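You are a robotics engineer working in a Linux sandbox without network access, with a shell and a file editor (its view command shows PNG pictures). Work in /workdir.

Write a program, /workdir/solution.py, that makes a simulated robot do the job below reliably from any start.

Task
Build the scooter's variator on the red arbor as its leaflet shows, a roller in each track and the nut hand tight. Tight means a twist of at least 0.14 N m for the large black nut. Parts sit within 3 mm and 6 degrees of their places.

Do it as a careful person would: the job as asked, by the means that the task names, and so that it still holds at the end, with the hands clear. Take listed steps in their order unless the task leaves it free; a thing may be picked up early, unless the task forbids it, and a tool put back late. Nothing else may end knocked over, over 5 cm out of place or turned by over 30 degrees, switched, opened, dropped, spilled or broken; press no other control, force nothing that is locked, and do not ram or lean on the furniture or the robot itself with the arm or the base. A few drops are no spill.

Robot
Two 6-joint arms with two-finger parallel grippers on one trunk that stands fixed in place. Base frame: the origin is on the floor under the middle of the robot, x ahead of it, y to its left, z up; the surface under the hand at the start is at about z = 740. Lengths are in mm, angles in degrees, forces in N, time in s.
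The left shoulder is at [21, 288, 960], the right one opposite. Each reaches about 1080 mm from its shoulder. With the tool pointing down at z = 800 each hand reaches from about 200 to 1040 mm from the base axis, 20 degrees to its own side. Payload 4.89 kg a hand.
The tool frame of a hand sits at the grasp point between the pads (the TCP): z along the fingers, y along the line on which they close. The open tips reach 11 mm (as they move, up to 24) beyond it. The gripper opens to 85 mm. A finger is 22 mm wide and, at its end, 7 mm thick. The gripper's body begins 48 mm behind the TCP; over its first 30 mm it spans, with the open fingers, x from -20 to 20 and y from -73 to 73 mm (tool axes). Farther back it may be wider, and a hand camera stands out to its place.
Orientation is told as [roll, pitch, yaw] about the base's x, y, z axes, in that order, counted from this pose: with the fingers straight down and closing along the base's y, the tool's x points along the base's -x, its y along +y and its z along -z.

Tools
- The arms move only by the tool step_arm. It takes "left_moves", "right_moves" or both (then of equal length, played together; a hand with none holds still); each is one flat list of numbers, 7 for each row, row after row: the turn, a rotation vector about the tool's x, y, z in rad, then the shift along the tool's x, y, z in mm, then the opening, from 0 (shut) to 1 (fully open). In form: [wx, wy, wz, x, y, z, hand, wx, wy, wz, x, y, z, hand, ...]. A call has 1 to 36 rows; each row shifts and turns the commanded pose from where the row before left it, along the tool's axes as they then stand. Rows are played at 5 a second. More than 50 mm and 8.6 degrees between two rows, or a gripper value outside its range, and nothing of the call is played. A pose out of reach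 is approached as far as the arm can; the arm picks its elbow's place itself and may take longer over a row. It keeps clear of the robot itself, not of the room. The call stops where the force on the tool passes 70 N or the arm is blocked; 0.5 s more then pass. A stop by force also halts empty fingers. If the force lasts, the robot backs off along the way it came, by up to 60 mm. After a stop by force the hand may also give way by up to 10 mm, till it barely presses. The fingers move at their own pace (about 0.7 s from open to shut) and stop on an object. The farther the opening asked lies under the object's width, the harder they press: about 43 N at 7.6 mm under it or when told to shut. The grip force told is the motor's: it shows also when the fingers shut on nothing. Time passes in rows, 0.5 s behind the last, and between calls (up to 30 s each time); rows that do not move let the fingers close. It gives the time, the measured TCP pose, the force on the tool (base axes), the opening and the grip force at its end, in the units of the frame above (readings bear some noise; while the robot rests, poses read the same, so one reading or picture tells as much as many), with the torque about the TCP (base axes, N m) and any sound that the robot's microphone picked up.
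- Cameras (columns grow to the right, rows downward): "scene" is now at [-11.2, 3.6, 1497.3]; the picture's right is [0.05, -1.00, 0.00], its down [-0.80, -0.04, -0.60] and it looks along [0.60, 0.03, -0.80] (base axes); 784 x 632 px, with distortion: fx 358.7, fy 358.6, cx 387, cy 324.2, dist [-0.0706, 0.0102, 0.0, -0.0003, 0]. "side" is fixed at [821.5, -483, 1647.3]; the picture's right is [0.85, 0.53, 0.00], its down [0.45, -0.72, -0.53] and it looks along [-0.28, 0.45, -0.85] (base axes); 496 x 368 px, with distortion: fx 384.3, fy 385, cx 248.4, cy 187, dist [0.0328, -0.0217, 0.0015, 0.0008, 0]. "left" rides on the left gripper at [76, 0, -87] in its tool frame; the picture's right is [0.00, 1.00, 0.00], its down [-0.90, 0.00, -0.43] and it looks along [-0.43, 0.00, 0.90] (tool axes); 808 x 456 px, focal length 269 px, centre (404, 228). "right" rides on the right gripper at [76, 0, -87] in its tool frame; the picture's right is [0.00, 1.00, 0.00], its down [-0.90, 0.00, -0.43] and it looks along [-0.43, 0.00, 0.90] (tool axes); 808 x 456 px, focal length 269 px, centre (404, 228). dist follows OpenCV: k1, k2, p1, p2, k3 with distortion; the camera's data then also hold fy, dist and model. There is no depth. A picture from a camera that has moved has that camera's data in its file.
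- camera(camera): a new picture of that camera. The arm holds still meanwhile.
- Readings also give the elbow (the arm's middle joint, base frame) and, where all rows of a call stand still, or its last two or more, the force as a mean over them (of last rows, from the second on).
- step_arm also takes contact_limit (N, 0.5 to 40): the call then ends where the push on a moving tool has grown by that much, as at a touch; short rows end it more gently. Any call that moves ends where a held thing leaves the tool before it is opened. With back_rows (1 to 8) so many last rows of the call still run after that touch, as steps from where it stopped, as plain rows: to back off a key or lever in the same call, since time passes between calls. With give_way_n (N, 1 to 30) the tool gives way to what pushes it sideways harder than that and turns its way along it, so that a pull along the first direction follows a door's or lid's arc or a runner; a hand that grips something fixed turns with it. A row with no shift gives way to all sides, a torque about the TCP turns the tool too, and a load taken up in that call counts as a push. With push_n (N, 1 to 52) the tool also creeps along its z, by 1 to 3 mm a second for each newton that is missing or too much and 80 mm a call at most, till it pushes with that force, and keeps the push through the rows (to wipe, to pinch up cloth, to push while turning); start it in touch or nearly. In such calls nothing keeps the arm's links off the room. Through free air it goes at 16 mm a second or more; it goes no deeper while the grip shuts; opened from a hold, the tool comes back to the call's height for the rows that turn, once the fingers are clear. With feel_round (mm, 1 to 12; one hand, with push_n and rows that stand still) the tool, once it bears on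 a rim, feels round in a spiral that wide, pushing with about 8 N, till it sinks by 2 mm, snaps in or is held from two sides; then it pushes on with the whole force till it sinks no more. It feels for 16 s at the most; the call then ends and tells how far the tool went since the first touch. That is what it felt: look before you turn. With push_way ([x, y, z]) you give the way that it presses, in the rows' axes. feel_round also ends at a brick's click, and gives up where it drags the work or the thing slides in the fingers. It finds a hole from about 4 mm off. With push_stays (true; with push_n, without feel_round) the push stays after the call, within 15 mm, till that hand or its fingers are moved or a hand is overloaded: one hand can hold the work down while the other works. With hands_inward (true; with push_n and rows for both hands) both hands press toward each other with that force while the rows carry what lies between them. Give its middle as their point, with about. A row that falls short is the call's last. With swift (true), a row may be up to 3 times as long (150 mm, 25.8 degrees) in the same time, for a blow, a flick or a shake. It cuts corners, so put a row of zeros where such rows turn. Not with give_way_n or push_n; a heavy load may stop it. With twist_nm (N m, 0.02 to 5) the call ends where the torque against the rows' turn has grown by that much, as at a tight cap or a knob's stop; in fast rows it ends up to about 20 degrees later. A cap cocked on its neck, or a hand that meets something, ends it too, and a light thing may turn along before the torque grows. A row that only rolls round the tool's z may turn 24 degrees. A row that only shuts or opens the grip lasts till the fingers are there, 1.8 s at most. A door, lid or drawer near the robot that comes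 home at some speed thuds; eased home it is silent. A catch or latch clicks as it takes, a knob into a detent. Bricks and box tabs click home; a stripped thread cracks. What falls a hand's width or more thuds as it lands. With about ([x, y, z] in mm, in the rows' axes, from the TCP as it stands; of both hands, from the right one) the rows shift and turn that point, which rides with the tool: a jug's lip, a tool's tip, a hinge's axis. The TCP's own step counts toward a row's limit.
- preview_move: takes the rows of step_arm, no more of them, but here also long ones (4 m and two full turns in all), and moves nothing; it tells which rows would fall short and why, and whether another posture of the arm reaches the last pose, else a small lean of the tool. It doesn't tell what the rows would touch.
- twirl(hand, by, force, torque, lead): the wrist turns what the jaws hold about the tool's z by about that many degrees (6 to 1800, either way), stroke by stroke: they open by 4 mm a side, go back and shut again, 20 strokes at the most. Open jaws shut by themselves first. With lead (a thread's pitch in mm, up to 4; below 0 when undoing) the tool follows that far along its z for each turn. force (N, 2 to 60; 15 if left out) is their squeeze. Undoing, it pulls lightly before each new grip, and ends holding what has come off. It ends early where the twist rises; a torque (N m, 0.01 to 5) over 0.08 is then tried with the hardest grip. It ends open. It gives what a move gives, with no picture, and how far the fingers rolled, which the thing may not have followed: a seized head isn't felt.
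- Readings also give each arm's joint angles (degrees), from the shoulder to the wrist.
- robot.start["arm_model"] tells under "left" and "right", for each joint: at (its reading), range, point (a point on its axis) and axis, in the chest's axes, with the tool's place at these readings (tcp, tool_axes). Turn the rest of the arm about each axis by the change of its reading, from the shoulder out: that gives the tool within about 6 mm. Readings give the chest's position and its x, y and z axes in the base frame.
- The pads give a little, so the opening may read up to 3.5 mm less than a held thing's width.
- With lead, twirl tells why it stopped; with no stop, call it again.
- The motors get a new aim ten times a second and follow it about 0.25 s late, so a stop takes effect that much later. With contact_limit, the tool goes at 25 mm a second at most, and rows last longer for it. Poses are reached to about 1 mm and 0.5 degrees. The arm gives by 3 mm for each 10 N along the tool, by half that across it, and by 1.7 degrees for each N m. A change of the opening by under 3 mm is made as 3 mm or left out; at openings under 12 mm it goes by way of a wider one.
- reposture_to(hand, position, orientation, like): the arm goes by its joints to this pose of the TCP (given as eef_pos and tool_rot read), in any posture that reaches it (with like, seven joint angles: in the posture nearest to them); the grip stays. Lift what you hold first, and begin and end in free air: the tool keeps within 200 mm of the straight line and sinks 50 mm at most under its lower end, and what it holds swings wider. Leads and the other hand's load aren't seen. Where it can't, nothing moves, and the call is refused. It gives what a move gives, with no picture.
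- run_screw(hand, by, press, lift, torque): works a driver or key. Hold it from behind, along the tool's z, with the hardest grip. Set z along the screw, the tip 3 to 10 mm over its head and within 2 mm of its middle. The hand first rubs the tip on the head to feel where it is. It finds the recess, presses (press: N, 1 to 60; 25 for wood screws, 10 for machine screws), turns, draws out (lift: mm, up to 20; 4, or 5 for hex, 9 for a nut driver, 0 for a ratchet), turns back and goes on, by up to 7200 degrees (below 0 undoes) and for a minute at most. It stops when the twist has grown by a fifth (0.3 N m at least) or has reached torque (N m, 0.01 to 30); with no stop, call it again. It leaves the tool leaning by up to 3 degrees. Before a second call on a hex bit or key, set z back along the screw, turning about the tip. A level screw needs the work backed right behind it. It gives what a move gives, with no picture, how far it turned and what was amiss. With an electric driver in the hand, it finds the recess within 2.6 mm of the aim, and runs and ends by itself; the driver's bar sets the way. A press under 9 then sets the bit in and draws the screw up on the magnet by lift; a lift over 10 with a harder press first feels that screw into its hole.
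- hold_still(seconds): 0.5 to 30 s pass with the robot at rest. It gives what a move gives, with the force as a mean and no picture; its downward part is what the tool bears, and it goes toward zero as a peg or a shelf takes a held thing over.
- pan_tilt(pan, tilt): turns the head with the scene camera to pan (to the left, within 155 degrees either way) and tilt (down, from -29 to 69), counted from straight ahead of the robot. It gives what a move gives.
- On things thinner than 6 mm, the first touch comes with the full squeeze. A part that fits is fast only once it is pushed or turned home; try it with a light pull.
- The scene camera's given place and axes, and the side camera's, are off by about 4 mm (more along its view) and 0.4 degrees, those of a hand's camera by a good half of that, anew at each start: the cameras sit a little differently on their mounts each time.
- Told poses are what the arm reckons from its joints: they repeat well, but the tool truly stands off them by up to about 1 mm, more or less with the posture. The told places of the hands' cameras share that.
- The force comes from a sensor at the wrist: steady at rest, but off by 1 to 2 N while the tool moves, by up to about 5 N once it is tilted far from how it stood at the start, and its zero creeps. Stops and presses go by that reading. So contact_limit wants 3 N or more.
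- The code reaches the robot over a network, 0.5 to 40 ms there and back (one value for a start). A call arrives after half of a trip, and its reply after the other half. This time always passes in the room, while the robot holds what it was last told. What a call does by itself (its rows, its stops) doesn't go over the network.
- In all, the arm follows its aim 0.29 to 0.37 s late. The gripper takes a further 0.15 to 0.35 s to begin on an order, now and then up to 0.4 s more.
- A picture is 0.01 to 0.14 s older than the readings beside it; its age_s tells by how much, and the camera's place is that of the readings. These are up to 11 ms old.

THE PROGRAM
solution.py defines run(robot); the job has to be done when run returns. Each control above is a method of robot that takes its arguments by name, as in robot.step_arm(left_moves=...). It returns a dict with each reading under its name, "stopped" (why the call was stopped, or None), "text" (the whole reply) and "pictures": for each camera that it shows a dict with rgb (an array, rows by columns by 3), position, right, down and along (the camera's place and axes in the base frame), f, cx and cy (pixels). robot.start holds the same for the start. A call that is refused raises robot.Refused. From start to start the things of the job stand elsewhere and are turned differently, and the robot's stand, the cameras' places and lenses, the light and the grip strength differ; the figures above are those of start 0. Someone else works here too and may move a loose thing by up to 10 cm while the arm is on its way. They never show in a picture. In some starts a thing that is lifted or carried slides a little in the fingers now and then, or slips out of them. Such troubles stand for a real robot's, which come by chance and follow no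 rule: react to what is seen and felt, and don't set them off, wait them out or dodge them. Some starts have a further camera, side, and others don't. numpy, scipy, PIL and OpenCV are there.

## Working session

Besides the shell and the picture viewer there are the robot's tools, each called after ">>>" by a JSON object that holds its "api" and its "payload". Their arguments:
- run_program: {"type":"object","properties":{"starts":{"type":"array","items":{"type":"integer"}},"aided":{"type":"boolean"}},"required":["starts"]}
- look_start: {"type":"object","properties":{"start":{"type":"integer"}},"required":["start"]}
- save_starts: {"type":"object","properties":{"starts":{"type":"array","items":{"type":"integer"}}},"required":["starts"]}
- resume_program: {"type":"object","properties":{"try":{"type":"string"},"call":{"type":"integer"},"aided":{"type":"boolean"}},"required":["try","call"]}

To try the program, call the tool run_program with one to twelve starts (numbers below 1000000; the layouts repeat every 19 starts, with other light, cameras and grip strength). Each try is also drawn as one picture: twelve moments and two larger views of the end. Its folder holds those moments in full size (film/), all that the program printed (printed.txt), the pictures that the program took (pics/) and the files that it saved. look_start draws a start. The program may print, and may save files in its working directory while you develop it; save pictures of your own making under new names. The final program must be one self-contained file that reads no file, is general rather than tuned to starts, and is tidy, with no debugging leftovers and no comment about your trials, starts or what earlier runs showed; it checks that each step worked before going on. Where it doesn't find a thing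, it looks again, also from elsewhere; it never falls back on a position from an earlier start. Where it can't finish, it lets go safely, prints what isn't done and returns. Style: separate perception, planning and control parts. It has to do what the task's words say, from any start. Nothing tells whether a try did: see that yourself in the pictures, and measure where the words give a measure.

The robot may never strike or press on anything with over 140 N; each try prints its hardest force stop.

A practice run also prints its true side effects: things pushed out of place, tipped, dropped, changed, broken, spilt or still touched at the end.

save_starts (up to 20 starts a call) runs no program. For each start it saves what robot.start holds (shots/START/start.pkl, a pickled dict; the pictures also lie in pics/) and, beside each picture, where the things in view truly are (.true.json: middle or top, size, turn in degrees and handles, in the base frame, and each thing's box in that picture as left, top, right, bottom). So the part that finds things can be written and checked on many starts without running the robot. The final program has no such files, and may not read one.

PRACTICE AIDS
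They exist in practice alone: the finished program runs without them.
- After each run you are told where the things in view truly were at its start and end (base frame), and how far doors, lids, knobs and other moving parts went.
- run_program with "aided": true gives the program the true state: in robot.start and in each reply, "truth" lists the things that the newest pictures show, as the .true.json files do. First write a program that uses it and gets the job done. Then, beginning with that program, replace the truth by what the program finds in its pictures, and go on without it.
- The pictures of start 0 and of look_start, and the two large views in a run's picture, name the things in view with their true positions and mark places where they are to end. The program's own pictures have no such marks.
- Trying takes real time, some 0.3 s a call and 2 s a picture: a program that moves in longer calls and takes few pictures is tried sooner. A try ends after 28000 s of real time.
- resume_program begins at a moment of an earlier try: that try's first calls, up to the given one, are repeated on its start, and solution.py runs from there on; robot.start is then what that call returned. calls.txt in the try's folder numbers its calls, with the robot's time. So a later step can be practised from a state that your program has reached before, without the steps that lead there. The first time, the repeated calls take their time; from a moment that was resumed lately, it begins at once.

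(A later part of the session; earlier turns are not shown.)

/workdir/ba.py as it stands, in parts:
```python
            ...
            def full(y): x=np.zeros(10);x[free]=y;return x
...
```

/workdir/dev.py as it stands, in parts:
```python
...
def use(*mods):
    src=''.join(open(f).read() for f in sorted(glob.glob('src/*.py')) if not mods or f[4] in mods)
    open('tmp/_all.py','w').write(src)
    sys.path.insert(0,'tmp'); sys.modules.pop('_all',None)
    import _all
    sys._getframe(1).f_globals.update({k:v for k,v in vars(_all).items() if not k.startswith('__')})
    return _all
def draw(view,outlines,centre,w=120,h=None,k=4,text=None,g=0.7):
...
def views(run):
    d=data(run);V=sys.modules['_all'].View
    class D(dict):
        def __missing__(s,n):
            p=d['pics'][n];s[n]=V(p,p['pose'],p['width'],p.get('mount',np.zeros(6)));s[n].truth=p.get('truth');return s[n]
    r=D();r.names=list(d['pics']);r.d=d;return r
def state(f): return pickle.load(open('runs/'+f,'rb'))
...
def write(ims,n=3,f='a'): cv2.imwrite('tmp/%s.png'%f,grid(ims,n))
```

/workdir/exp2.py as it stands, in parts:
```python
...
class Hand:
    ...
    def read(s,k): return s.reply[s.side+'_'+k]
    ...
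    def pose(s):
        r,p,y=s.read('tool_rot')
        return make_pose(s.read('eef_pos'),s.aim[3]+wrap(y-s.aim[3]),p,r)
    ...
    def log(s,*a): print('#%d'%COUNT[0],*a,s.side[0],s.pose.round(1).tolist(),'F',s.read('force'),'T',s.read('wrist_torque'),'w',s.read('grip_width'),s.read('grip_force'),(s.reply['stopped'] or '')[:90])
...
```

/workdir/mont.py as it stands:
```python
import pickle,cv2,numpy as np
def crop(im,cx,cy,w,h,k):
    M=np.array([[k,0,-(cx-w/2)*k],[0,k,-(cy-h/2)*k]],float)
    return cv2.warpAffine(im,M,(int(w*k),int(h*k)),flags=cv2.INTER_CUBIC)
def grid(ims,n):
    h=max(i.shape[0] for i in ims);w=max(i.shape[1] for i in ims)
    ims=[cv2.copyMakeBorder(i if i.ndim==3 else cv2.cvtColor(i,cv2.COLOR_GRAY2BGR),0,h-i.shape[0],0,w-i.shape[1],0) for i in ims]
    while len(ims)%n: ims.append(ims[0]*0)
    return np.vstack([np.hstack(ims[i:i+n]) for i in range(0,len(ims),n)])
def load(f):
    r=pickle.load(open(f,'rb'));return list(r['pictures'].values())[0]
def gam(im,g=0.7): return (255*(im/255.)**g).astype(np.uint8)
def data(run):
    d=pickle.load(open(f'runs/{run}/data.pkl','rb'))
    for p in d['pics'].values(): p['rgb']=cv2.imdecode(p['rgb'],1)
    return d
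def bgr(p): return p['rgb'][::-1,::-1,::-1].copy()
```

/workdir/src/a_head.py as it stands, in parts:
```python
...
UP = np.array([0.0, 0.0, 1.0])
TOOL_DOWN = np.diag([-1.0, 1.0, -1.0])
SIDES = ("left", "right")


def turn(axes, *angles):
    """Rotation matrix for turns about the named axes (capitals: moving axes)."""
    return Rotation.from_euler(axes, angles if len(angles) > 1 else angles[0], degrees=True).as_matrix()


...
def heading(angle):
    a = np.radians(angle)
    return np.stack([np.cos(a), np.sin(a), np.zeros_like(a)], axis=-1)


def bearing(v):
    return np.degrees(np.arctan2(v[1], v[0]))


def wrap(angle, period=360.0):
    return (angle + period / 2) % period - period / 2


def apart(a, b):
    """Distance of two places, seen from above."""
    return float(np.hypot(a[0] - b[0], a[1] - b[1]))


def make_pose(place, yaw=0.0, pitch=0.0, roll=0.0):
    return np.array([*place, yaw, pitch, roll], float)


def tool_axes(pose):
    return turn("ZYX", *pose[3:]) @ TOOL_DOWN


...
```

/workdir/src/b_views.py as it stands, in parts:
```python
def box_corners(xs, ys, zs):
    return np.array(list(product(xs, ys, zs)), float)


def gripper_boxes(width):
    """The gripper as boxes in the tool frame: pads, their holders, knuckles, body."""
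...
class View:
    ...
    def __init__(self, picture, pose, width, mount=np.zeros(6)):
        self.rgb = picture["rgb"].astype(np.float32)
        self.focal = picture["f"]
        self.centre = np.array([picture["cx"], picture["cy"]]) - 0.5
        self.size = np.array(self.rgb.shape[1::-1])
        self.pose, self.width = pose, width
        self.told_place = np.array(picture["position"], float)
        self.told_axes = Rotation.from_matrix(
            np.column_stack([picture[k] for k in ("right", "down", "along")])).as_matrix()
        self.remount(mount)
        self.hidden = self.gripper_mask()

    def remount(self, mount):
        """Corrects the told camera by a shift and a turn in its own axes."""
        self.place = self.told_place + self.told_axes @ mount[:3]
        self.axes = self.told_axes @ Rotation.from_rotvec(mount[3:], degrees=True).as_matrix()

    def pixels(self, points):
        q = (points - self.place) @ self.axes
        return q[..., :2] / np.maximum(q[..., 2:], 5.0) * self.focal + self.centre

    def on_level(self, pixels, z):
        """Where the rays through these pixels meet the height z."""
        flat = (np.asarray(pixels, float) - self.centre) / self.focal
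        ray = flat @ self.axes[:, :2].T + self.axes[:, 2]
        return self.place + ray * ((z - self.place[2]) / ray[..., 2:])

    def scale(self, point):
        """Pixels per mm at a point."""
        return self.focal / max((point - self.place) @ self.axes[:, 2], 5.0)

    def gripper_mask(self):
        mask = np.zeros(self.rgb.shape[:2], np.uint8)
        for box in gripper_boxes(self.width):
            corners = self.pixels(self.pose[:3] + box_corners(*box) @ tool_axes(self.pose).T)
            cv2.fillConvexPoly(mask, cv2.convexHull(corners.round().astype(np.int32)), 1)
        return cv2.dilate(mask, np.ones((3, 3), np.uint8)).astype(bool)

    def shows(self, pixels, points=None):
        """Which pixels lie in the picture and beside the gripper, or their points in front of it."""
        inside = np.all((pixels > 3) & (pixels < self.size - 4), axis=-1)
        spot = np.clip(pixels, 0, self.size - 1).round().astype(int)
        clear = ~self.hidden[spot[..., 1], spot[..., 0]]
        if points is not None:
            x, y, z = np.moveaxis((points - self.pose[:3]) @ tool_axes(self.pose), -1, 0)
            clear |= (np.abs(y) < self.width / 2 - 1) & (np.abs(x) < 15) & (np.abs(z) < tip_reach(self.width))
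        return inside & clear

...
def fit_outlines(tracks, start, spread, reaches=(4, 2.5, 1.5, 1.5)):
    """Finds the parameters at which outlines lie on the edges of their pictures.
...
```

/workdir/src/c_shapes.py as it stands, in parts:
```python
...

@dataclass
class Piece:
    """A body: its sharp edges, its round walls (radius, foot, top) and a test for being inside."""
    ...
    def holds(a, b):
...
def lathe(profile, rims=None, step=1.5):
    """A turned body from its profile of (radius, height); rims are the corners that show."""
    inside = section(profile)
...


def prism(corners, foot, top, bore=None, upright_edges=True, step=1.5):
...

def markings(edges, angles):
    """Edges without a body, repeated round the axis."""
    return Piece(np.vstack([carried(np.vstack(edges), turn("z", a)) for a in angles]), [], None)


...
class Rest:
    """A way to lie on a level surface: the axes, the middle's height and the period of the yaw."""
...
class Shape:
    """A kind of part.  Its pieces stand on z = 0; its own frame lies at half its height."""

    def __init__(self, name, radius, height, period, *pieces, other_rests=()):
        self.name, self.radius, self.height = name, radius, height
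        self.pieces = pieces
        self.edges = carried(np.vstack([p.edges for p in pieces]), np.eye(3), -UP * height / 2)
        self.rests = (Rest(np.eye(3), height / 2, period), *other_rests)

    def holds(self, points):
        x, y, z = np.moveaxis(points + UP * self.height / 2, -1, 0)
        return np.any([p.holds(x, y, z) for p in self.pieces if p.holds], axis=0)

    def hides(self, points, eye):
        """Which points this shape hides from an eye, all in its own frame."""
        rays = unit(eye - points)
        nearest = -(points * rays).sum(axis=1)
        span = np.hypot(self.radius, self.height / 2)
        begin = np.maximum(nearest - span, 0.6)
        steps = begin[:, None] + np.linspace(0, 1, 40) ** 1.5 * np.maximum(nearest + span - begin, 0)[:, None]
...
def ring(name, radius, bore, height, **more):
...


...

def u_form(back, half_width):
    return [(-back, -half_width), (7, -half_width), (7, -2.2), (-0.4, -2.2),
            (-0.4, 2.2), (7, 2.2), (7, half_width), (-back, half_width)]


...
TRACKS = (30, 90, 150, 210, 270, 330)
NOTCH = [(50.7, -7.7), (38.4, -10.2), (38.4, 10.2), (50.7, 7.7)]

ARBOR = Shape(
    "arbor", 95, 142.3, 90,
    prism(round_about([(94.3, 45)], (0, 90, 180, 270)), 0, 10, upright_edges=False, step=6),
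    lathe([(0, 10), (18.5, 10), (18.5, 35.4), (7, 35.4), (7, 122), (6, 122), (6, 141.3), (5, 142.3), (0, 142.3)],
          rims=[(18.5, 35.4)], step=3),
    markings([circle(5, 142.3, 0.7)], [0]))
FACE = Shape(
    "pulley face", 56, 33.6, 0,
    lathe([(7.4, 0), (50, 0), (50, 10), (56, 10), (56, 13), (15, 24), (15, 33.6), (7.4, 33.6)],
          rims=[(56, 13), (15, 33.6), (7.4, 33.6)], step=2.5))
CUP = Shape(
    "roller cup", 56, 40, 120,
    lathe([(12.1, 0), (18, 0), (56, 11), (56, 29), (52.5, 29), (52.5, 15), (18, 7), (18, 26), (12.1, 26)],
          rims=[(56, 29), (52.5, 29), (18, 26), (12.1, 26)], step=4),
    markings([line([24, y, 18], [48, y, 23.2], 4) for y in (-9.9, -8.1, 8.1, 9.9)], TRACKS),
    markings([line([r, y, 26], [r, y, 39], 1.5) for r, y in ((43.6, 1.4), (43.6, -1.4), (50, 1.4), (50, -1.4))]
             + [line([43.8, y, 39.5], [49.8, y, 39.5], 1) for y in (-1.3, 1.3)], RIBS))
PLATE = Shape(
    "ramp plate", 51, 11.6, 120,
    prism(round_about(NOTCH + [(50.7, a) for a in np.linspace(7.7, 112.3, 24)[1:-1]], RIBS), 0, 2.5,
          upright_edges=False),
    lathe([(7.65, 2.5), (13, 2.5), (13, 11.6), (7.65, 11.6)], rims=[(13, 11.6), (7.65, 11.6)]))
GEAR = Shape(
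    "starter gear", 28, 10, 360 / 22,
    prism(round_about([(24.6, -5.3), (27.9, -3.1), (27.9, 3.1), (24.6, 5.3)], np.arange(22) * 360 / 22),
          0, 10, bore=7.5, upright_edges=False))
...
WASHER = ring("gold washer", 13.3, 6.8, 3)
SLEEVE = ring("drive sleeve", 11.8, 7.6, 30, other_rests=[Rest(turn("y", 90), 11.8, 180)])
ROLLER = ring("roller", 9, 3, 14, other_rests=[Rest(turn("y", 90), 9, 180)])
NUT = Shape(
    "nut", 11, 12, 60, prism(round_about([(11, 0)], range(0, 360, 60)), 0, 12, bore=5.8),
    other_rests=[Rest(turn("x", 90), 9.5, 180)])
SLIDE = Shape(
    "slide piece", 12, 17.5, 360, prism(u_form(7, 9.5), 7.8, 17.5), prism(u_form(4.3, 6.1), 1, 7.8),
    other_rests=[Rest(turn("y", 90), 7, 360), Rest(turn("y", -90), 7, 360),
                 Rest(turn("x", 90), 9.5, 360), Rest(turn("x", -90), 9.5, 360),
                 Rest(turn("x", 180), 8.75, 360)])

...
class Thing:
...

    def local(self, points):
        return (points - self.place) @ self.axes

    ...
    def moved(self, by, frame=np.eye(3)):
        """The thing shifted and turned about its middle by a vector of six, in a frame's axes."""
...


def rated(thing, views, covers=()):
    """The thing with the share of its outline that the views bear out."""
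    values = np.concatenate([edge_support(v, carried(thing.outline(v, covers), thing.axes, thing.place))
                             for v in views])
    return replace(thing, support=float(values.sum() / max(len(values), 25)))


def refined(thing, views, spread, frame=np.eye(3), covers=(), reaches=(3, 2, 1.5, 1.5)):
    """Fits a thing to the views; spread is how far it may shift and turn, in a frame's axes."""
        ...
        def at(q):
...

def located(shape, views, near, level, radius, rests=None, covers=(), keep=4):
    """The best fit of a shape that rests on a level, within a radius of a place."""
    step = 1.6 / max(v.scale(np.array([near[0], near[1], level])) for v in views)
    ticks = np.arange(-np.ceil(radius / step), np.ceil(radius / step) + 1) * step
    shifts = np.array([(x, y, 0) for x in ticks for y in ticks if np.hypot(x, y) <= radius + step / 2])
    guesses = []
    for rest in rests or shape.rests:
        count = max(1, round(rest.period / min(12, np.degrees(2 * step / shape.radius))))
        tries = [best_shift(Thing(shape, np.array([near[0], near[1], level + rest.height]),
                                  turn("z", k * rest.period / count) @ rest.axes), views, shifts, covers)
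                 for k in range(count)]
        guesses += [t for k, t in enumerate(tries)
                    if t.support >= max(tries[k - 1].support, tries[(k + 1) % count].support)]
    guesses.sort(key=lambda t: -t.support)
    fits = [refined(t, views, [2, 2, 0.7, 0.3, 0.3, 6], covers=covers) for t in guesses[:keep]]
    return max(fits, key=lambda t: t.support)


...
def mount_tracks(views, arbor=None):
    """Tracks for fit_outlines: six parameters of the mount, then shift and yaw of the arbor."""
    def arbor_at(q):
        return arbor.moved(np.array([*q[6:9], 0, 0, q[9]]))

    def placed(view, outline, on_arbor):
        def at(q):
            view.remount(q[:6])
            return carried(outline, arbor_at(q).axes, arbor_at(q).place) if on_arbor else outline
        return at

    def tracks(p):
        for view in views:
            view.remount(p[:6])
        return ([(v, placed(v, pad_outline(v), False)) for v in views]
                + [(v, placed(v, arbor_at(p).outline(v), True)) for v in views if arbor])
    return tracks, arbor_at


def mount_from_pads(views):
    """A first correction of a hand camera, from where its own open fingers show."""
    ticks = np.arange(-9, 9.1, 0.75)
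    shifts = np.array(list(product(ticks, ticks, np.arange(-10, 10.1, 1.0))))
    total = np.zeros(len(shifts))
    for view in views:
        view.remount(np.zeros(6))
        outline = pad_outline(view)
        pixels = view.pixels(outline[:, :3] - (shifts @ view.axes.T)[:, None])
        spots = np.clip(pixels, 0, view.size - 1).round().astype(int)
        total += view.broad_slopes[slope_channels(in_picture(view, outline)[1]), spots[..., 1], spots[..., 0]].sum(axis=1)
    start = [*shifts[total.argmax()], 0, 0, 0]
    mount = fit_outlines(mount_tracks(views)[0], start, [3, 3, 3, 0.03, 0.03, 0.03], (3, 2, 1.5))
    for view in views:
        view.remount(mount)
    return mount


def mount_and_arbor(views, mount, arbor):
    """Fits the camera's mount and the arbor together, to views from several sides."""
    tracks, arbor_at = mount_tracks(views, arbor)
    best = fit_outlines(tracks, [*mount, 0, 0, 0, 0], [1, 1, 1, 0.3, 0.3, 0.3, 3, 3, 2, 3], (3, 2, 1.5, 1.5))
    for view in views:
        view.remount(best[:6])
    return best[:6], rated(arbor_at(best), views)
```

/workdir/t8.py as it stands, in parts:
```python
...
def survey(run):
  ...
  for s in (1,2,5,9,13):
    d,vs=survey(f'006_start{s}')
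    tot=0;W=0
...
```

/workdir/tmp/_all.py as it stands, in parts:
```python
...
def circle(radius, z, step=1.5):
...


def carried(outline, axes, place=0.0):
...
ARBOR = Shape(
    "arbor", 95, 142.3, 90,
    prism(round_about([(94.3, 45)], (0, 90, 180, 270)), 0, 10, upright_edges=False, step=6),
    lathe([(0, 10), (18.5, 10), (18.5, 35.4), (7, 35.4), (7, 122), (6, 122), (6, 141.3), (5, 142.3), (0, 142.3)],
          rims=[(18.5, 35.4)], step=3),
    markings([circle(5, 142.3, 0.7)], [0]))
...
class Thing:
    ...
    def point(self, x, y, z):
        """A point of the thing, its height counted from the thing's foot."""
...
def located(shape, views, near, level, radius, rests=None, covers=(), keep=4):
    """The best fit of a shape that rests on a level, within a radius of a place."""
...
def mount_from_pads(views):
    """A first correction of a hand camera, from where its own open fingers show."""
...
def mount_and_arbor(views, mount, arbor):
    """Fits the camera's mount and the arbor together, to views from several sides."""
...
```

View /workdir/tmp/a.png

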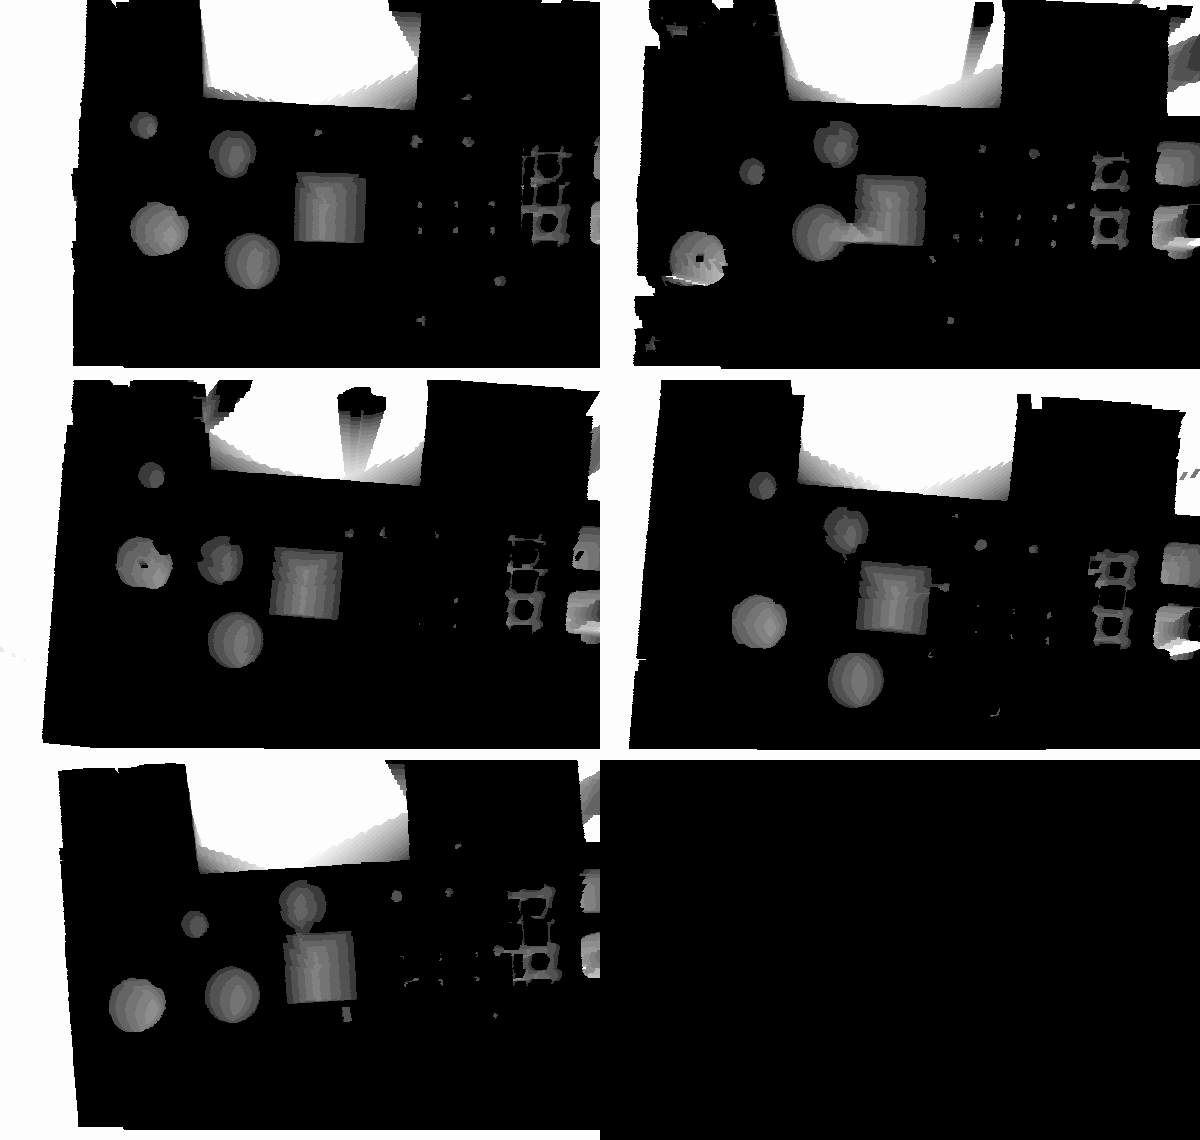

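```bash
cd /workdir && cat > t10.py <<'E'
from dev import *
use('a','b','c')
V=views('007_start0');print(V.names)
st=state('007_start0/state_nut.pkl');print(st.keys())
ims=[]
vs=[V[n] for n in V.names if n.startswith('arbor')][:3]
m=mount_from_pads(vs);a=located(ARBOR,vs[:1],[588,-10],740,16);m,a=mount_and_arbor(vs,m,a);print(a.point(0,0,0),a.yaw)
for v in vs:
  for p in ((-54,-54),(-54,54)):
    o=[carried(circle(6,z),a.axes,a.point(*p,0)) for z in (10,15)]
    ims.append(draw(v,o,a.point(*p,12),50,k=5))
write(ims,6)
E
python t10.py
```

```text
['arbor_right_0', 'arbor_right_-120', 'arbor_right_110', 'arbor_left_0', 'arbor_left_-120', 'arbor_left_110', 'nut']
dict_keys(['truth', 'arbor', 'nut', 'hands', 'count'])
[591.15831697  -8.00711136 739.41037926] 0.24478539975100377
```

View /workdir/tmp/a.png

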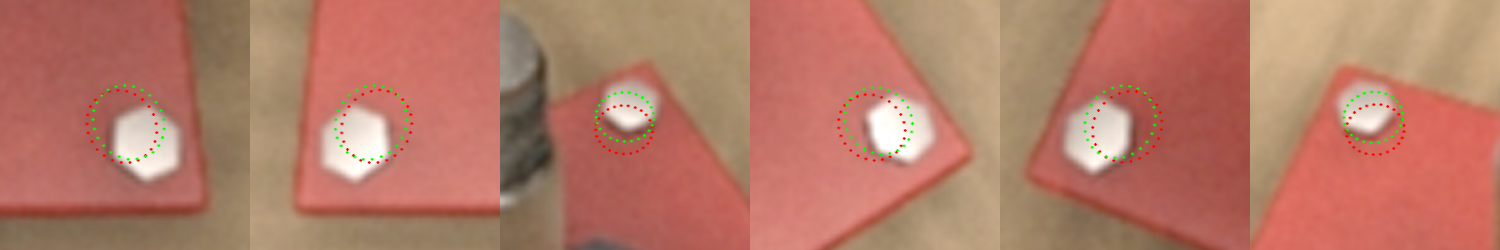

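```bash
cd /workdir && cp -r src tmp/src_v0 && python - <<'E'
s=open('src/c_shapes.py').read()
def rep(a,b):
    global s
    assert s.count(a)==1,(a,s.count(a))
    s=s.replace(a,b)
rep('''def markings(edges, angles):''','''def unmarked(piece):
    """A body whose edges are too faint to go by."""
    return replace(piece, edges=piece.edges[:0])


def markings(edges, angles=(0,)):''')
rep('''    """A kind of part.  Its pieces stand on z = 0; its own frame lies at half its height."""

    def __init__(self, name, radius, height, period, *pieces, other_rests=()):
        self.name, self.radius, self.height = name, radius, height
        self.pieces = pieces
        self.edges = carried(np.vstack([p.edges for p in pieces]), np.eye(3), -UP * height / 2)
        self.rests = (Rest(np.eye(3), height / 2, period), *other_rests)
''','''    """A kind of part.  Its pieces stand on z = 0; its own frame lies at half its height.

    The first of its rests is the one in which it is mounted.
    """

    def __init__(self, name, radius, height, period, *pieces, rests=None):
        self.name, self.radius, self.height = name, radius, height
        self.pieces = pieces
        self.edges = carried(np.vstack([p.edges for p in pieces]), np.eye(3), -UP * height / 2)
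        self.rests = rests or [Rest(np.eye(3), height / 2, period)]
''')
a=s.index('ARBOR = Shape(');b=s.index('CUP = Shape(')
s=s[:a]+'''ARBOR = Shape(
    "arbor", 95, 142.3, 90,
    prism(oblong(66.7, 66.7), 0, 10, upright_edges=False, step=6),
    lathe([(0, 10), (18.5, 10), (18.5, 35.4), (7, 35.4), (7, 122), (6, 122), (6, 141.3), (5, 142.3), (0, 142.3)],
          rims=[(18.5, 35.4)], step=3),
    markings([circle(5, 142.3, 0.7)]),
    *[unmarked(prism(circle(6, 0)[:, :2] + bolt, 10, 14)) for bolt in oblong(57, 57)])
BOARD = Shape(
    "roller board", 166, 25, 360,
    prism(oblong(123.5, 109.5), 0, 10, upright_edges=False, step=6),
    *[unmarked(prism(oblong(1.5, 100) + [rail, 0], 9, 11.5)) for rail in (-104, -87, -54, -37)],
    *[unmarked(prism(circle(r, 0)[:, :2] + peg[:2], 9, top)) for peg in PEGS for r, top in ((10, peg[2]), (5.5, 25))])
FACE = Shape(
    "pulley face", 56, 33.6, 0,
    lathe([(7.4, 0), (50, 0), (50, 10), (56, 10), (56, 13), (15, 27), (15, 33.6), (7.4, 33.6)],
          rims=[(56, 13), (15, 33.6), (7.4, 33.6)], step=2.5))
'''+s[b:]
rep('''NOTCH = [''','''PEGS = [(82.3, 75, 18.5), (82.3, -28.5, 18.5)]
NOTCH = [''')
rep('''def u_form(''','''def oblong(x, y):
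    return np.array([(x, y), (-x, y), (-x, -y), (x, -y)], float)


def u_form(''')
rep('''SLEEVE = ring("drive sleeve", 11.8, 7.6, 30, other_rests=[Rest(turn("y", 90), 11.8, 180)])
ROLLER = ring("roller", 9, 3, 14, other_rests=[Rest(turn("y", 90), 9, 180)])''',
'''SLEEVE = ring("drive sleeve", 11.8, 7.6, 30, rests=[Rest(np.eye(3), 15, 0), Rest(turn("x", 90), 11.8, 180)])
ROLLER = ring("roller", 9, 3, 14, rests=[Rest(turn("x", 90), 9, 180), Rest(np.eye(3), 7, 0)])''')
rep('''    other_rests=[Rest(turn("x", 90), 9.5, 180)])''','''    rests=[Rest(np.eye(3), 6, 60), Rest(turn("x", 90), 9.5, 180)])''')
rep('''    other_rests=[Rest(turn("y", 90), 7, 360), Rest(turn("y", -90), 7, 360),
                 Rest(turn("x", 90), 9.5, 360), Rest(turn("x", -90), 9.5, 360),
                 Rest(turn("x", 180), 8.75, 360)])''','''    rests=[Rest(turn(axis, angle), height, 360) for axis, angle, height in (
        ("x", 0, 8.75), ("x", 180, 8.75), ("x", 90, 9.5), ("x", -90, 9.5), ("y", 90, 7), ("y", -90, 7))])''')
a=s.index('@dataclass\nclass Thing');b=s.index('    def local(')
s=s[:a]+'''@dataclass(eq=False)
class Thing:
    """A shape at a place (its middle).

    support is the share of its outline that the pictures bear out; evidence weighs
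    that by the outline's length, so that different shapes can be compared.
    """
    shape: Shape
    place: np.ndarray
    axes: np.ndarray = field(default_factory=lambda: np.eye(3))
    support: float = 0.0
    evidence: float = 0.0

    @property
    def yaw(self):
        return bearing(self.axes[:, 0]) if abs(self.axes[2, 0]) < 0.7 else bearing(self.axes[:, 1]) - 90

    @property
    def lean(self):
        """How far its axis stands off the attitude in which it is mounted."""
        upward = self.axes[2, 2] if self.shape in (SLIDE, FACE, CUP, PLATE) else abs(self.axes[2, 2])
        return abs(np.degrees(np.arccos(np.clip(upward, -1, 1)) - np.arccos(self.shape.rests[0].axes[2, 2])))

    @cached_property
    def edges(self):
        return self.shape.edges[:, :3] @ self.axes.T + self.place

    @property
    def foot(self):
        """The height of its lowest point."""
        return min(self.edges[:, 2].min(), self.point(0, 0, 0)[2])

    @cached_property
    def relief(self):
        """A map of the height of its top, zero beside it."""
        relief = np.zeros(MAP_SIZE, np.float32)
        near = np.linalg.norm(MAP - self.place[:2], axis=-1) < self.shape.radius + 10
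        places, tops = MAP[near], relief[near]
        for z in np.arange(self.place[2] + self.shape.height / 2 + 10, self.foot, -0.5):
            inside = self.shape.holds(self.local(np.column_stack([places, np.full(len(places), z)])))
            tops[inside] = np.maximum(tops[inside], z + 0.4)
        relief[near] = tops
        np.maximum.at(relief, cells(self.edges), self.edges[:, 2])
        return relief

'''+s[b:]
rep('''    return replace(thing, support=float(values.sum() / max(len(values), 25)))''',
'''    return replace(thing, support=float(values.sum() / max(len(values), 25)), evidence=float((values - 0.33).sum()))''')
rep('''    fits = [refined(t, views, [2, 2, 0.7, 0.3, 0.3, 6], covers=covers) for t in guesses[:keep]]
    return max(fits, key=lambda t: t.support)''','''    fits = [refined(t, views, [2, 2, 0.7, 0.3, 0.3, 6], covers=covers) for t in guesses[:keep]]
    return max(fits, key=lambda t: t.evidence)''')
rep('''    """Tracks for fit_outlines: six parameters of the mount, then shift and yaw of the arbor."""
    def arbor_at(q):
        return arbor.moved(np.array([*q[6:9], 0, 0, q[9]]))

''','''    """Tracks for fit_outlines: six parameters of the mount, then six of the arbor."""
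''')
rep('''            return carried(outline, arbor_at(q).axes, arbor_at(q).place) if on_arbor else outline''',
'''            return carried(outline, arbor.moved(q[6:]).axes, arbor.place + q[6:9]) if on_arbor else outline''')
rep('''arbor_at(p).outline(v), True)) for v in views if arbor])
    return tracks, arbor_at''','''arbor.moved(p[6:]).outline(v), True)) for v in views if arbor])
    return tracks''')
rep("mount_tracks(views)[0]","mount_tracks(views)")
a=s.index('    tracks, arbor_at = mount_tracks')
s=s[:a]+'''    best = fit_outlines(mount_tracks(views, arbor), [*mount, 0, 0, 0, 0, 0, 0],
                        [1, 1, 1, 0.3, 0.3, 0.3, 3, 3, 2, 0.3, 0.3, 3], (3, 2, 1.5, 1.5))
    for view in views:
        view.remount(best[:6])
    arbor = rated(arbor.moved(best[6:]), views)
    tip = arbor.point(0, 0, ARBOR.height)
    return best[:6], replace(arbor, place=tip - UP * ARBOR.height / 2, axes=turn("z", wrap(arbor.yaw, 90)))
'''
open('src/c_shapes.py','w').write(s)

s=open('src/a_head.py').read()
rep('''SIDES = ("left", "right")
''','''SIDES = ("left", "right")
TABLE = 740.0

CELL, MAP_CORNER, MAP_SIZE = 2.0, np.array([200.0, -760.0]), (480, 760)
MAP = MAP_CORNER + CELL * np.stack(np.indices(MAP_SIZE), axis=-1)
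''')
rep('''    return np.degrees(np.arctan2(v[1], v[0]))''','''    return np.degrees(np.arctan2(v[..., 1], v[..., 0]))''')
rep('''def make_pose(''','''def cells(points):
    """The map's rows and columns under these points."""
    index = np.clip(np.round((points[..., :2] - MAP_CORNER) / CELL).astype(int), 0, np.array(MAP_SIZE) - 1)
    return index[..., 0], index[..., 1]


def depth_within(region):
    """For each cell of a region of the map, how far it lies from the region's border."""
    return CELL * cv2.distanceTransform(region.astype(np.uint8), cv2.DIST_L2, 5)


def widened(heights, by):
    size = 2 * int(round(by / CELL)) + 1
    return cv2.dilate(heights, cv2.getStructuringElement(cv2.MORPH_ELLIPSE if by < 12 else cv2.MORPH_RECT, (size, size)))


def make_pose(''')
rep('''    return turn("ZYX", *pose[3:]) @ TOOL_DOWN''','''    return Rotation.from_euler("ZYX", pose[..., 3:], degrees=True).as_matrix() @ TOOL_DOWN''')
open('src/a_head.py','w').write(s)

s=open('src/b_views.py').read()
a=s.index('    def on_level(');b=s.index('    def scale(')
s=s[:a]+'''    def from_above(self, image, z):
        """An image of this view laid on the map, as if all it shows were at the height z."""
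        lens = np.array([[self.focal, 0, self.centre[0]], [0, self.focal, self.centre[1]], [0, 0, 1]])
        level = np.column_stack([[0, CELL, 0], [CELL, 0, 0], np.array([*MAP_CORNER, z]) - self.place])
        return cv2.warpPerspective(image.astype(np.float32), lens @ self.axes.T @ level, MAP_SIZE[::-1],
                                   flags=cv2.INTER_LINEAR | cv2.WARP_INVERSE_MAP)

'''+s[b:]
a=s.index('    def gripper_mask(');b=s.index('    def shows(')
s=s[:a]+'''    def shadow(self, bodies):
        """The pixels that convex bodies cover, each given by some of its points."""
        mask = np.zeros(self.rgb.shape[:2], np.uint8)
        for points in bodies:
            cv2.fillConvexPoly(mask, cv2.convexHull(self.pixels(points).round().astype(np.int32)), 1)
        return cv2.dilate(mask, np.ones((3, 3), np.uint8)).astype(bool)

'''+s[b:]
rep('''        self.hidden = self.gripper_mask()''','''        self.hidden = self.shadow(pose[:3] + box_corners(*box) @ tool_axes(pose).T for box in gripper_boxes(width))''')
open('src/b_views.py','w').write(s)
E
cat > src/d_survey.py <<'E'


# =============================================================================
# Perception: the table from high above
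# =============================================================================

def tint_of(view):
    """How much bluer, redder and lighter than the table top each pixel is."""
    red, green, blue = np.moveaxis(np.log(cv2.GaussianBlur(view.rgb, (0, 0), 0.7) + 8), -1, 0)
    tint = np.dstack([blue - red, red - green, green])
    near = (view.from_above(~view.hidden, TABLE) > 0.99) & (np.linalg.norm(MAP - view.place[:2], axis=-1) < 350)
    seen = view.from_above(tint, TABLE)[near]
    wood = np.percentile(seen, 25, axis=0)
    for _ in range(3):
        wood = np.median(seen[np.abs(seen[:, 0] - wood[0]) < 0.1], axis=0)
    return (tint - wood).astype(np.float32)


def peaks(values, least, spacing):
    """The places of a map's local maxima, highest first."""
    tops = (values >= widened(values, spacing)) & (values > least)
    found = []
    for place in MAP[tops][np.argsort(-values[tops])]:
        if all(apart(place, other) > spacing for other in found):
            found.append(place)
    return found


def footprint(things):
    return np.any([thing.relief > 0 for thing in things], axis=0)


class Survey:
    """What pictures from high above tell: where the table is bare, and where things lie."""

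    def __init__(self, views):
        self.views = views
        self.tints = [tint_of(view) for view in views]
        self.bare = np.zeros(MAP_SIZE, bool)
        for view, tint in zip(views, self.tints):
            wood = (np.abs(tint) < [0.17, 0.12, 1.2]).all(axis=2) & ~view.hidden
            wood = cv2.morphologyEx(wood.astype(np.uint8), cv2.MORPH_OPEN, np.ones((13, 13), np.uint8))
            self.bare |= view.from_above(wood, TABLE + 5) > 0.99
        patches, _ = ndimage.label(self.bare)
        self.bare = patches == np.bincount(patches[self.bare]).argmax()
        outline = cv2.convexHull(np.argwhere(self.bare)[:, ::-1].astype(np.int32))
        self.table = cv2.fillConvexPoly(np.zeros(MAP_SIZE, np.uint8), outline, 1).astype(bool)
        self.bulk = cv2.GaussianBlur(depth_within(self.table & ~self.bare), (0, 0), 1.5)
        self.tint = self.mosaic()

    def mosaic(self, bodies=()):
        """The tints on the map, each cell from the nearest view in which no body hides it."""
        total, weights = 0.0, 1e-30
        for view, tint in zip(self.views, self.tints):
            seen = view.from_above(~(view.hidden | view.shadow(bodies)), TABLE + 10) > 0.99
            weight = seen * (1 + (np.linalg.norm(MAP - view.place[:2], axis=-1) / 380) ** 2) ** -14
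            total = total + weight[..., None] * view.from_above(tint, TABLE + 10)
            weights = weights + weight
        return (total / weights[..., None]).astype(np.float32)

    def views_of(self, place, count=4):
        point = np.array([place[0], place[1], TABLE])
        return sorted((v for v in self.views if v.shows(v.pixels(point))), key=lambda v: apart(v.place, place))[:count]

    def arbor(self):
        """The arbor, known by its red square, or None."""
        red = cv2.morphologyEx((self.tint[..., 1] > 0.22).astype(np.uint8), cv2.MORPH_CLOSE, np.ones((9, 9), np.uint8))
        fits = []
        for border in cv2.findContours(red, cv2.RETR_EXTERNAL, cv2.CHAIN_APPROX_SIMPLE)[0]:
            middle, sides, _ = cv2.minAreaRect(border)
            if 110 < CELL * min(sides) and CELL * max(sides) < 170:
                place = MAP_CORNER + CELL * np.array(middle[::-1])
                fits.append(located(ARBOR, self.views_of(place), place, TABLE, 14))
        return best_of(fits, 0.3)

    def board(self, arbor):
        """The roller board, which lies square to the arbor round the blue rollers, or None."""
        blue = cv2.GaussianBlur(self.tint[..., 0], (0, 0), 1.5) * (self.bulk < 15) * self.table
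        rollers = peaks(blue, 0.7, 12)
        if not rollers:
            return None
        place = np.median(rollers, axis=0) + 70 * heading(arbor.yaw)[:2]
        rests = [Rest(turn("z", arbor.yaw - 10), BOARD.height / 2, 20)]
        return best_of([located(BOARD, self.views_of(place), place, TABLE, 80, rests)], 0.25)

    def large_parts(self, shapes, known):
        """Those of the large shapes that lie on the table, apart from the known things."""
        fits = []
        for place in peaks(self.bulk, 14, 30):
            size = self.bulk[cells(place)]
            if all(apart(place, thing.place) > 30 for thing in known):
                fits.append(best_of([located(shape, self.views_of(place), place, TABLE, 16, keep=2)
                                     for shape in shapes if 0.45 < size / shape.radius < 1.3], 0.35))
        found = [best_of([t for t in fits if t and t.shape is shape], 0) for shape in shapes]
        return [thing for thing in found if thing]

    def clutter(self, known):
        """A height map of what else stands on the table, such as the leaflets."""
        other = (self.bulk > 0) & ~widened(footprint(known).astype(np.uint8), 10).astype(bool)
        depth = depth_within(cv2.morphologyEx(other.astype(np.uint8), cv2.MORPH_OPEN, np.ones((15, 15), np.uint8)))
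        return (depth > 0) * (TABLE + np.minimum(30 + 3 * depth, 270))

    def small_spots(self, known, tall):
        """Places where something small stands out from what it lies on, each with its tint."""
        tint = self.mosaic(tall)
        ground = np.max([np.full(MAP_SIZE, TABLE, np.float32)] + [thing.relief for thing in known], axis=0)
        contrast = tint.copy()
        for thing in known:
            if thing.shape in (ARBOR, BOARD, PLATE, GEAR):
                contrast[thing.relief > 0] -= np.median(tint[thing.relief > 0], axis=0)
        contrast = np.clip(contrast * [80, 130, 40] + 128, 0, 255).astype(np.uint8)
        oddness = np.linalg.norm(contrast - cv2.medianBlur(contrast, 25).astype(np.float32), axis=-1) / 8
        even = (widened(ground, 4) + widened(-ground, 4) < 2.2) & (depth_within(self.table) > 10)
        even = (even & (widened(self.clutter(known), 6) == 0)).astype(np.float32)
        oddness = (cv2.GaussianBlur(np.minimum(oddness, 4) * even, (0, 0), 2.5)
                   / np.maximum(cv2.GaussianBlur(even, (0, 0), 2.5), 0.7))
        tint = cv2.GaussianBlur(tint, (0, 0), 2)
        return [(place, tint[cells(place)], oddness[cells(place)]) for place in peaks(oddness, 1.0, 10)
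                if all(apart(place, thing.place) > 14 for thing in known if thing.shape is not BOARD)]
E
python - <<'E'
s=open('/workdir/src/c_shapes.py').read()
s=s.replace('''def located(''','''def best_of(fits, least_support):
    return max((t for t in fits if t.support > least_support), key=lambda t: t.evidence, default=None)


def located(''')
open('/workdir/src/c_shapes.py','w').write(s)
E
cat > t12.py <<'E'
from dev import *
use('a','b','c','d')
from t8 import survey
ims=[]
for s in (1,2,5,9,13):
    d,vs=survey(f'006_start{s}');t0=time.time()
    S=Survey(vs);t1=time.time();a=S.arbor();a=replace(a,axes=turn('z',wrap(a.yaw,90)));b=S.board(a);t2=time.time()
    big=S.large_parts([FACE,CUP,PLATE,GEAR],[a]);t3=time.time()
    T=list(d['truth'].values())
    near=lambda p:min(T,key=lambda t:apart(t['centre'],p))
    print(s,'arbor %.2f'%a.support,a.place.round(),'board %.2f'%b.support,[round(apart(b.point(*p),near(b.point(*p))['centre']),1) for p in PEGS],[(t.shape.name[-4:],round(t.support,2),near(t.place)['name'][-4:],round(apart(t.place,near(t.place)['centre']),1)) for t in big])
    known=[a,b]+big
    tall=[a.edges[a.edges[:,2]>770]]+[t.edges for t in big if t.shape in (FACE,CUP)]
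    sp=S.small_spots(known,tall);t4=time.time()
    print('  ',' '.join('%s%.1f'%(near(p)['name'][:2] if apart(near(p)['centre'],p)<12 else '?',o) for p,t,o in sp),np.diff([t0,t1,t2,t3,t4]).round(1))
    im=np.clip(S.tint[...,2]*90+128,0,255).astype(np.uint8);im=cv2.cvtColor(im,cv2.COLOR_GRAY2BGR);im[S.clutter(known)>0,0]=255
    for i,(p,t,o) in enumerate(sp): cv2.circle(im,[int(k) for k in cells(p)[::-1]],8,(0,0,255) if o>1.6 else (0,255,255),1)
    ims.append(im[400:60:-1,660:60:-1])
write(ims,2)
E
sed -i "s/^use('a','b','c')/use('a','b','c','d')/" t8.py; python t12.py
```

```text
1 arbor 0.71 [626. -59. 811.] board 0.72 [1.6, 1.2] [('face', 0.81, 'face', 1.4), (' cup', 0.59, ' cup', 1.9), ('late', 0.68, 'late', 1.0), ('gear', 0.45, 'gear', 1.3)]
   st3.8 bl3.7 bl3.7 bl3.7 bl3.7 bl3.6 bl3.6 ?2.5 ?2.5 ?2.5 ?2.5 ?2.4 ?2.3 ?2.1 ?2.0 ?1.9 ?1.9 ?1.6 ?1.4 ?1.4 ?1.3 ?1.3 ?1.3 ?1.1 ?1.1 ?1.1 ?1.0 ?1.0 [0.7 2.9 8.8 1.1]
2 arbor 0.69 [621.  20. 810.] board 0.85 [0.5, 0.3] [('face', 0.78, 'face', 2.0), (' cup', 0.59, ' cup', 1.5), ('late', 0.62, 'late', 1.9), ('gear', 0.42, 'gear', 1.8)]
   ?3.7 st3.7 bl3.7 bl3.7 bl3.6 bl3.6 bl3.6 bl3.6 cr3.4 ?2.5 ?2.2 ?2.2 ?2.0 ?2.0 ?2.0 ?1.9 ?1.7 ?1.6 ?1.5 ?1.4 ?1.2 ?1.2 ?1.2 ?1.0 ?1.0 [0.9 2.5 7.1 1.3]
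5 arbor 0.71 [634. -12. 811.] board 0.78 [1.6, 2.0] [('face', 0.8, 'face', 1.1), (' cup', 0.57, ' cup', 2.1), ('late', 0.62, 'late', 0.3), ('gear', 0.37, 'gear', 2.4)]
   bl3.7 bl3.7 cr3.7 bl3.7 bl3.6 st3.6 st3.6 bl3.6 bl3.6 cr3.1 cr2.8 ?2.6 ?2.6 ?2.4 ?2.0 ?1.6 ?1.6 ?1.5 ?1.5 ?1.5 ?1.4 ?1.3 ?1.1 ?1.0 ?1.0 [0.8 2.9 7.4 0.8]
9 arbor 0.65 [605.  13. 812.] board 0.83 [1.8, 1.8] [('face', 0.69, 'face', 1.3), (' cup', 0.58, ' cup', 1.4), ('late', 0.63, 'late', 1.7), ('gear', 0.4, 'gear', 1.7)]
   bl3.8 bl3.8 bl3.7 bl3.6 bl3.6 bl3.6 st3.5 cr3.4 cr3.2 cr3.2 ?2.7 ?2.4 ?2.3 ?2.3 ?2.3 ?2.2 ?2.1 ?2.1 ?1.5 ?1.5 ?1.4 ?1.3 ?1.2 ?1.2 ?1.2 ?1.1 ?1.1 ?1.1 ?1.0 ?1.0 ?1.0 ?1.0 [0.7 2.  8.9 0.8]
13 arbor 0.72 [626. -39. 811.] board 0.74 [1.8, 2.0] [('face', 0.84, 'face', 1.1), (' cup', 0.61, ' cup', 1.0), ('late', 0.67, 'late', 1.3), ('gear', 0.51, 'gear', 0.4)]
   bl3.8 bl3.8 bl3.7 bl3.7 bl3.7 bl3.6 ?3.6 ?3.5 cr3.1 ?3.0 ?2.7 ?2.7 ?2.4 ?1.8 ?1.6 ?1.6 ?1.6 ?1.6 ?1.2 ?1.2 ?1.2 ?1.2 ?1.2 ?1.1 ?1.0 [0.7 2.7 6.7 0.8]
```

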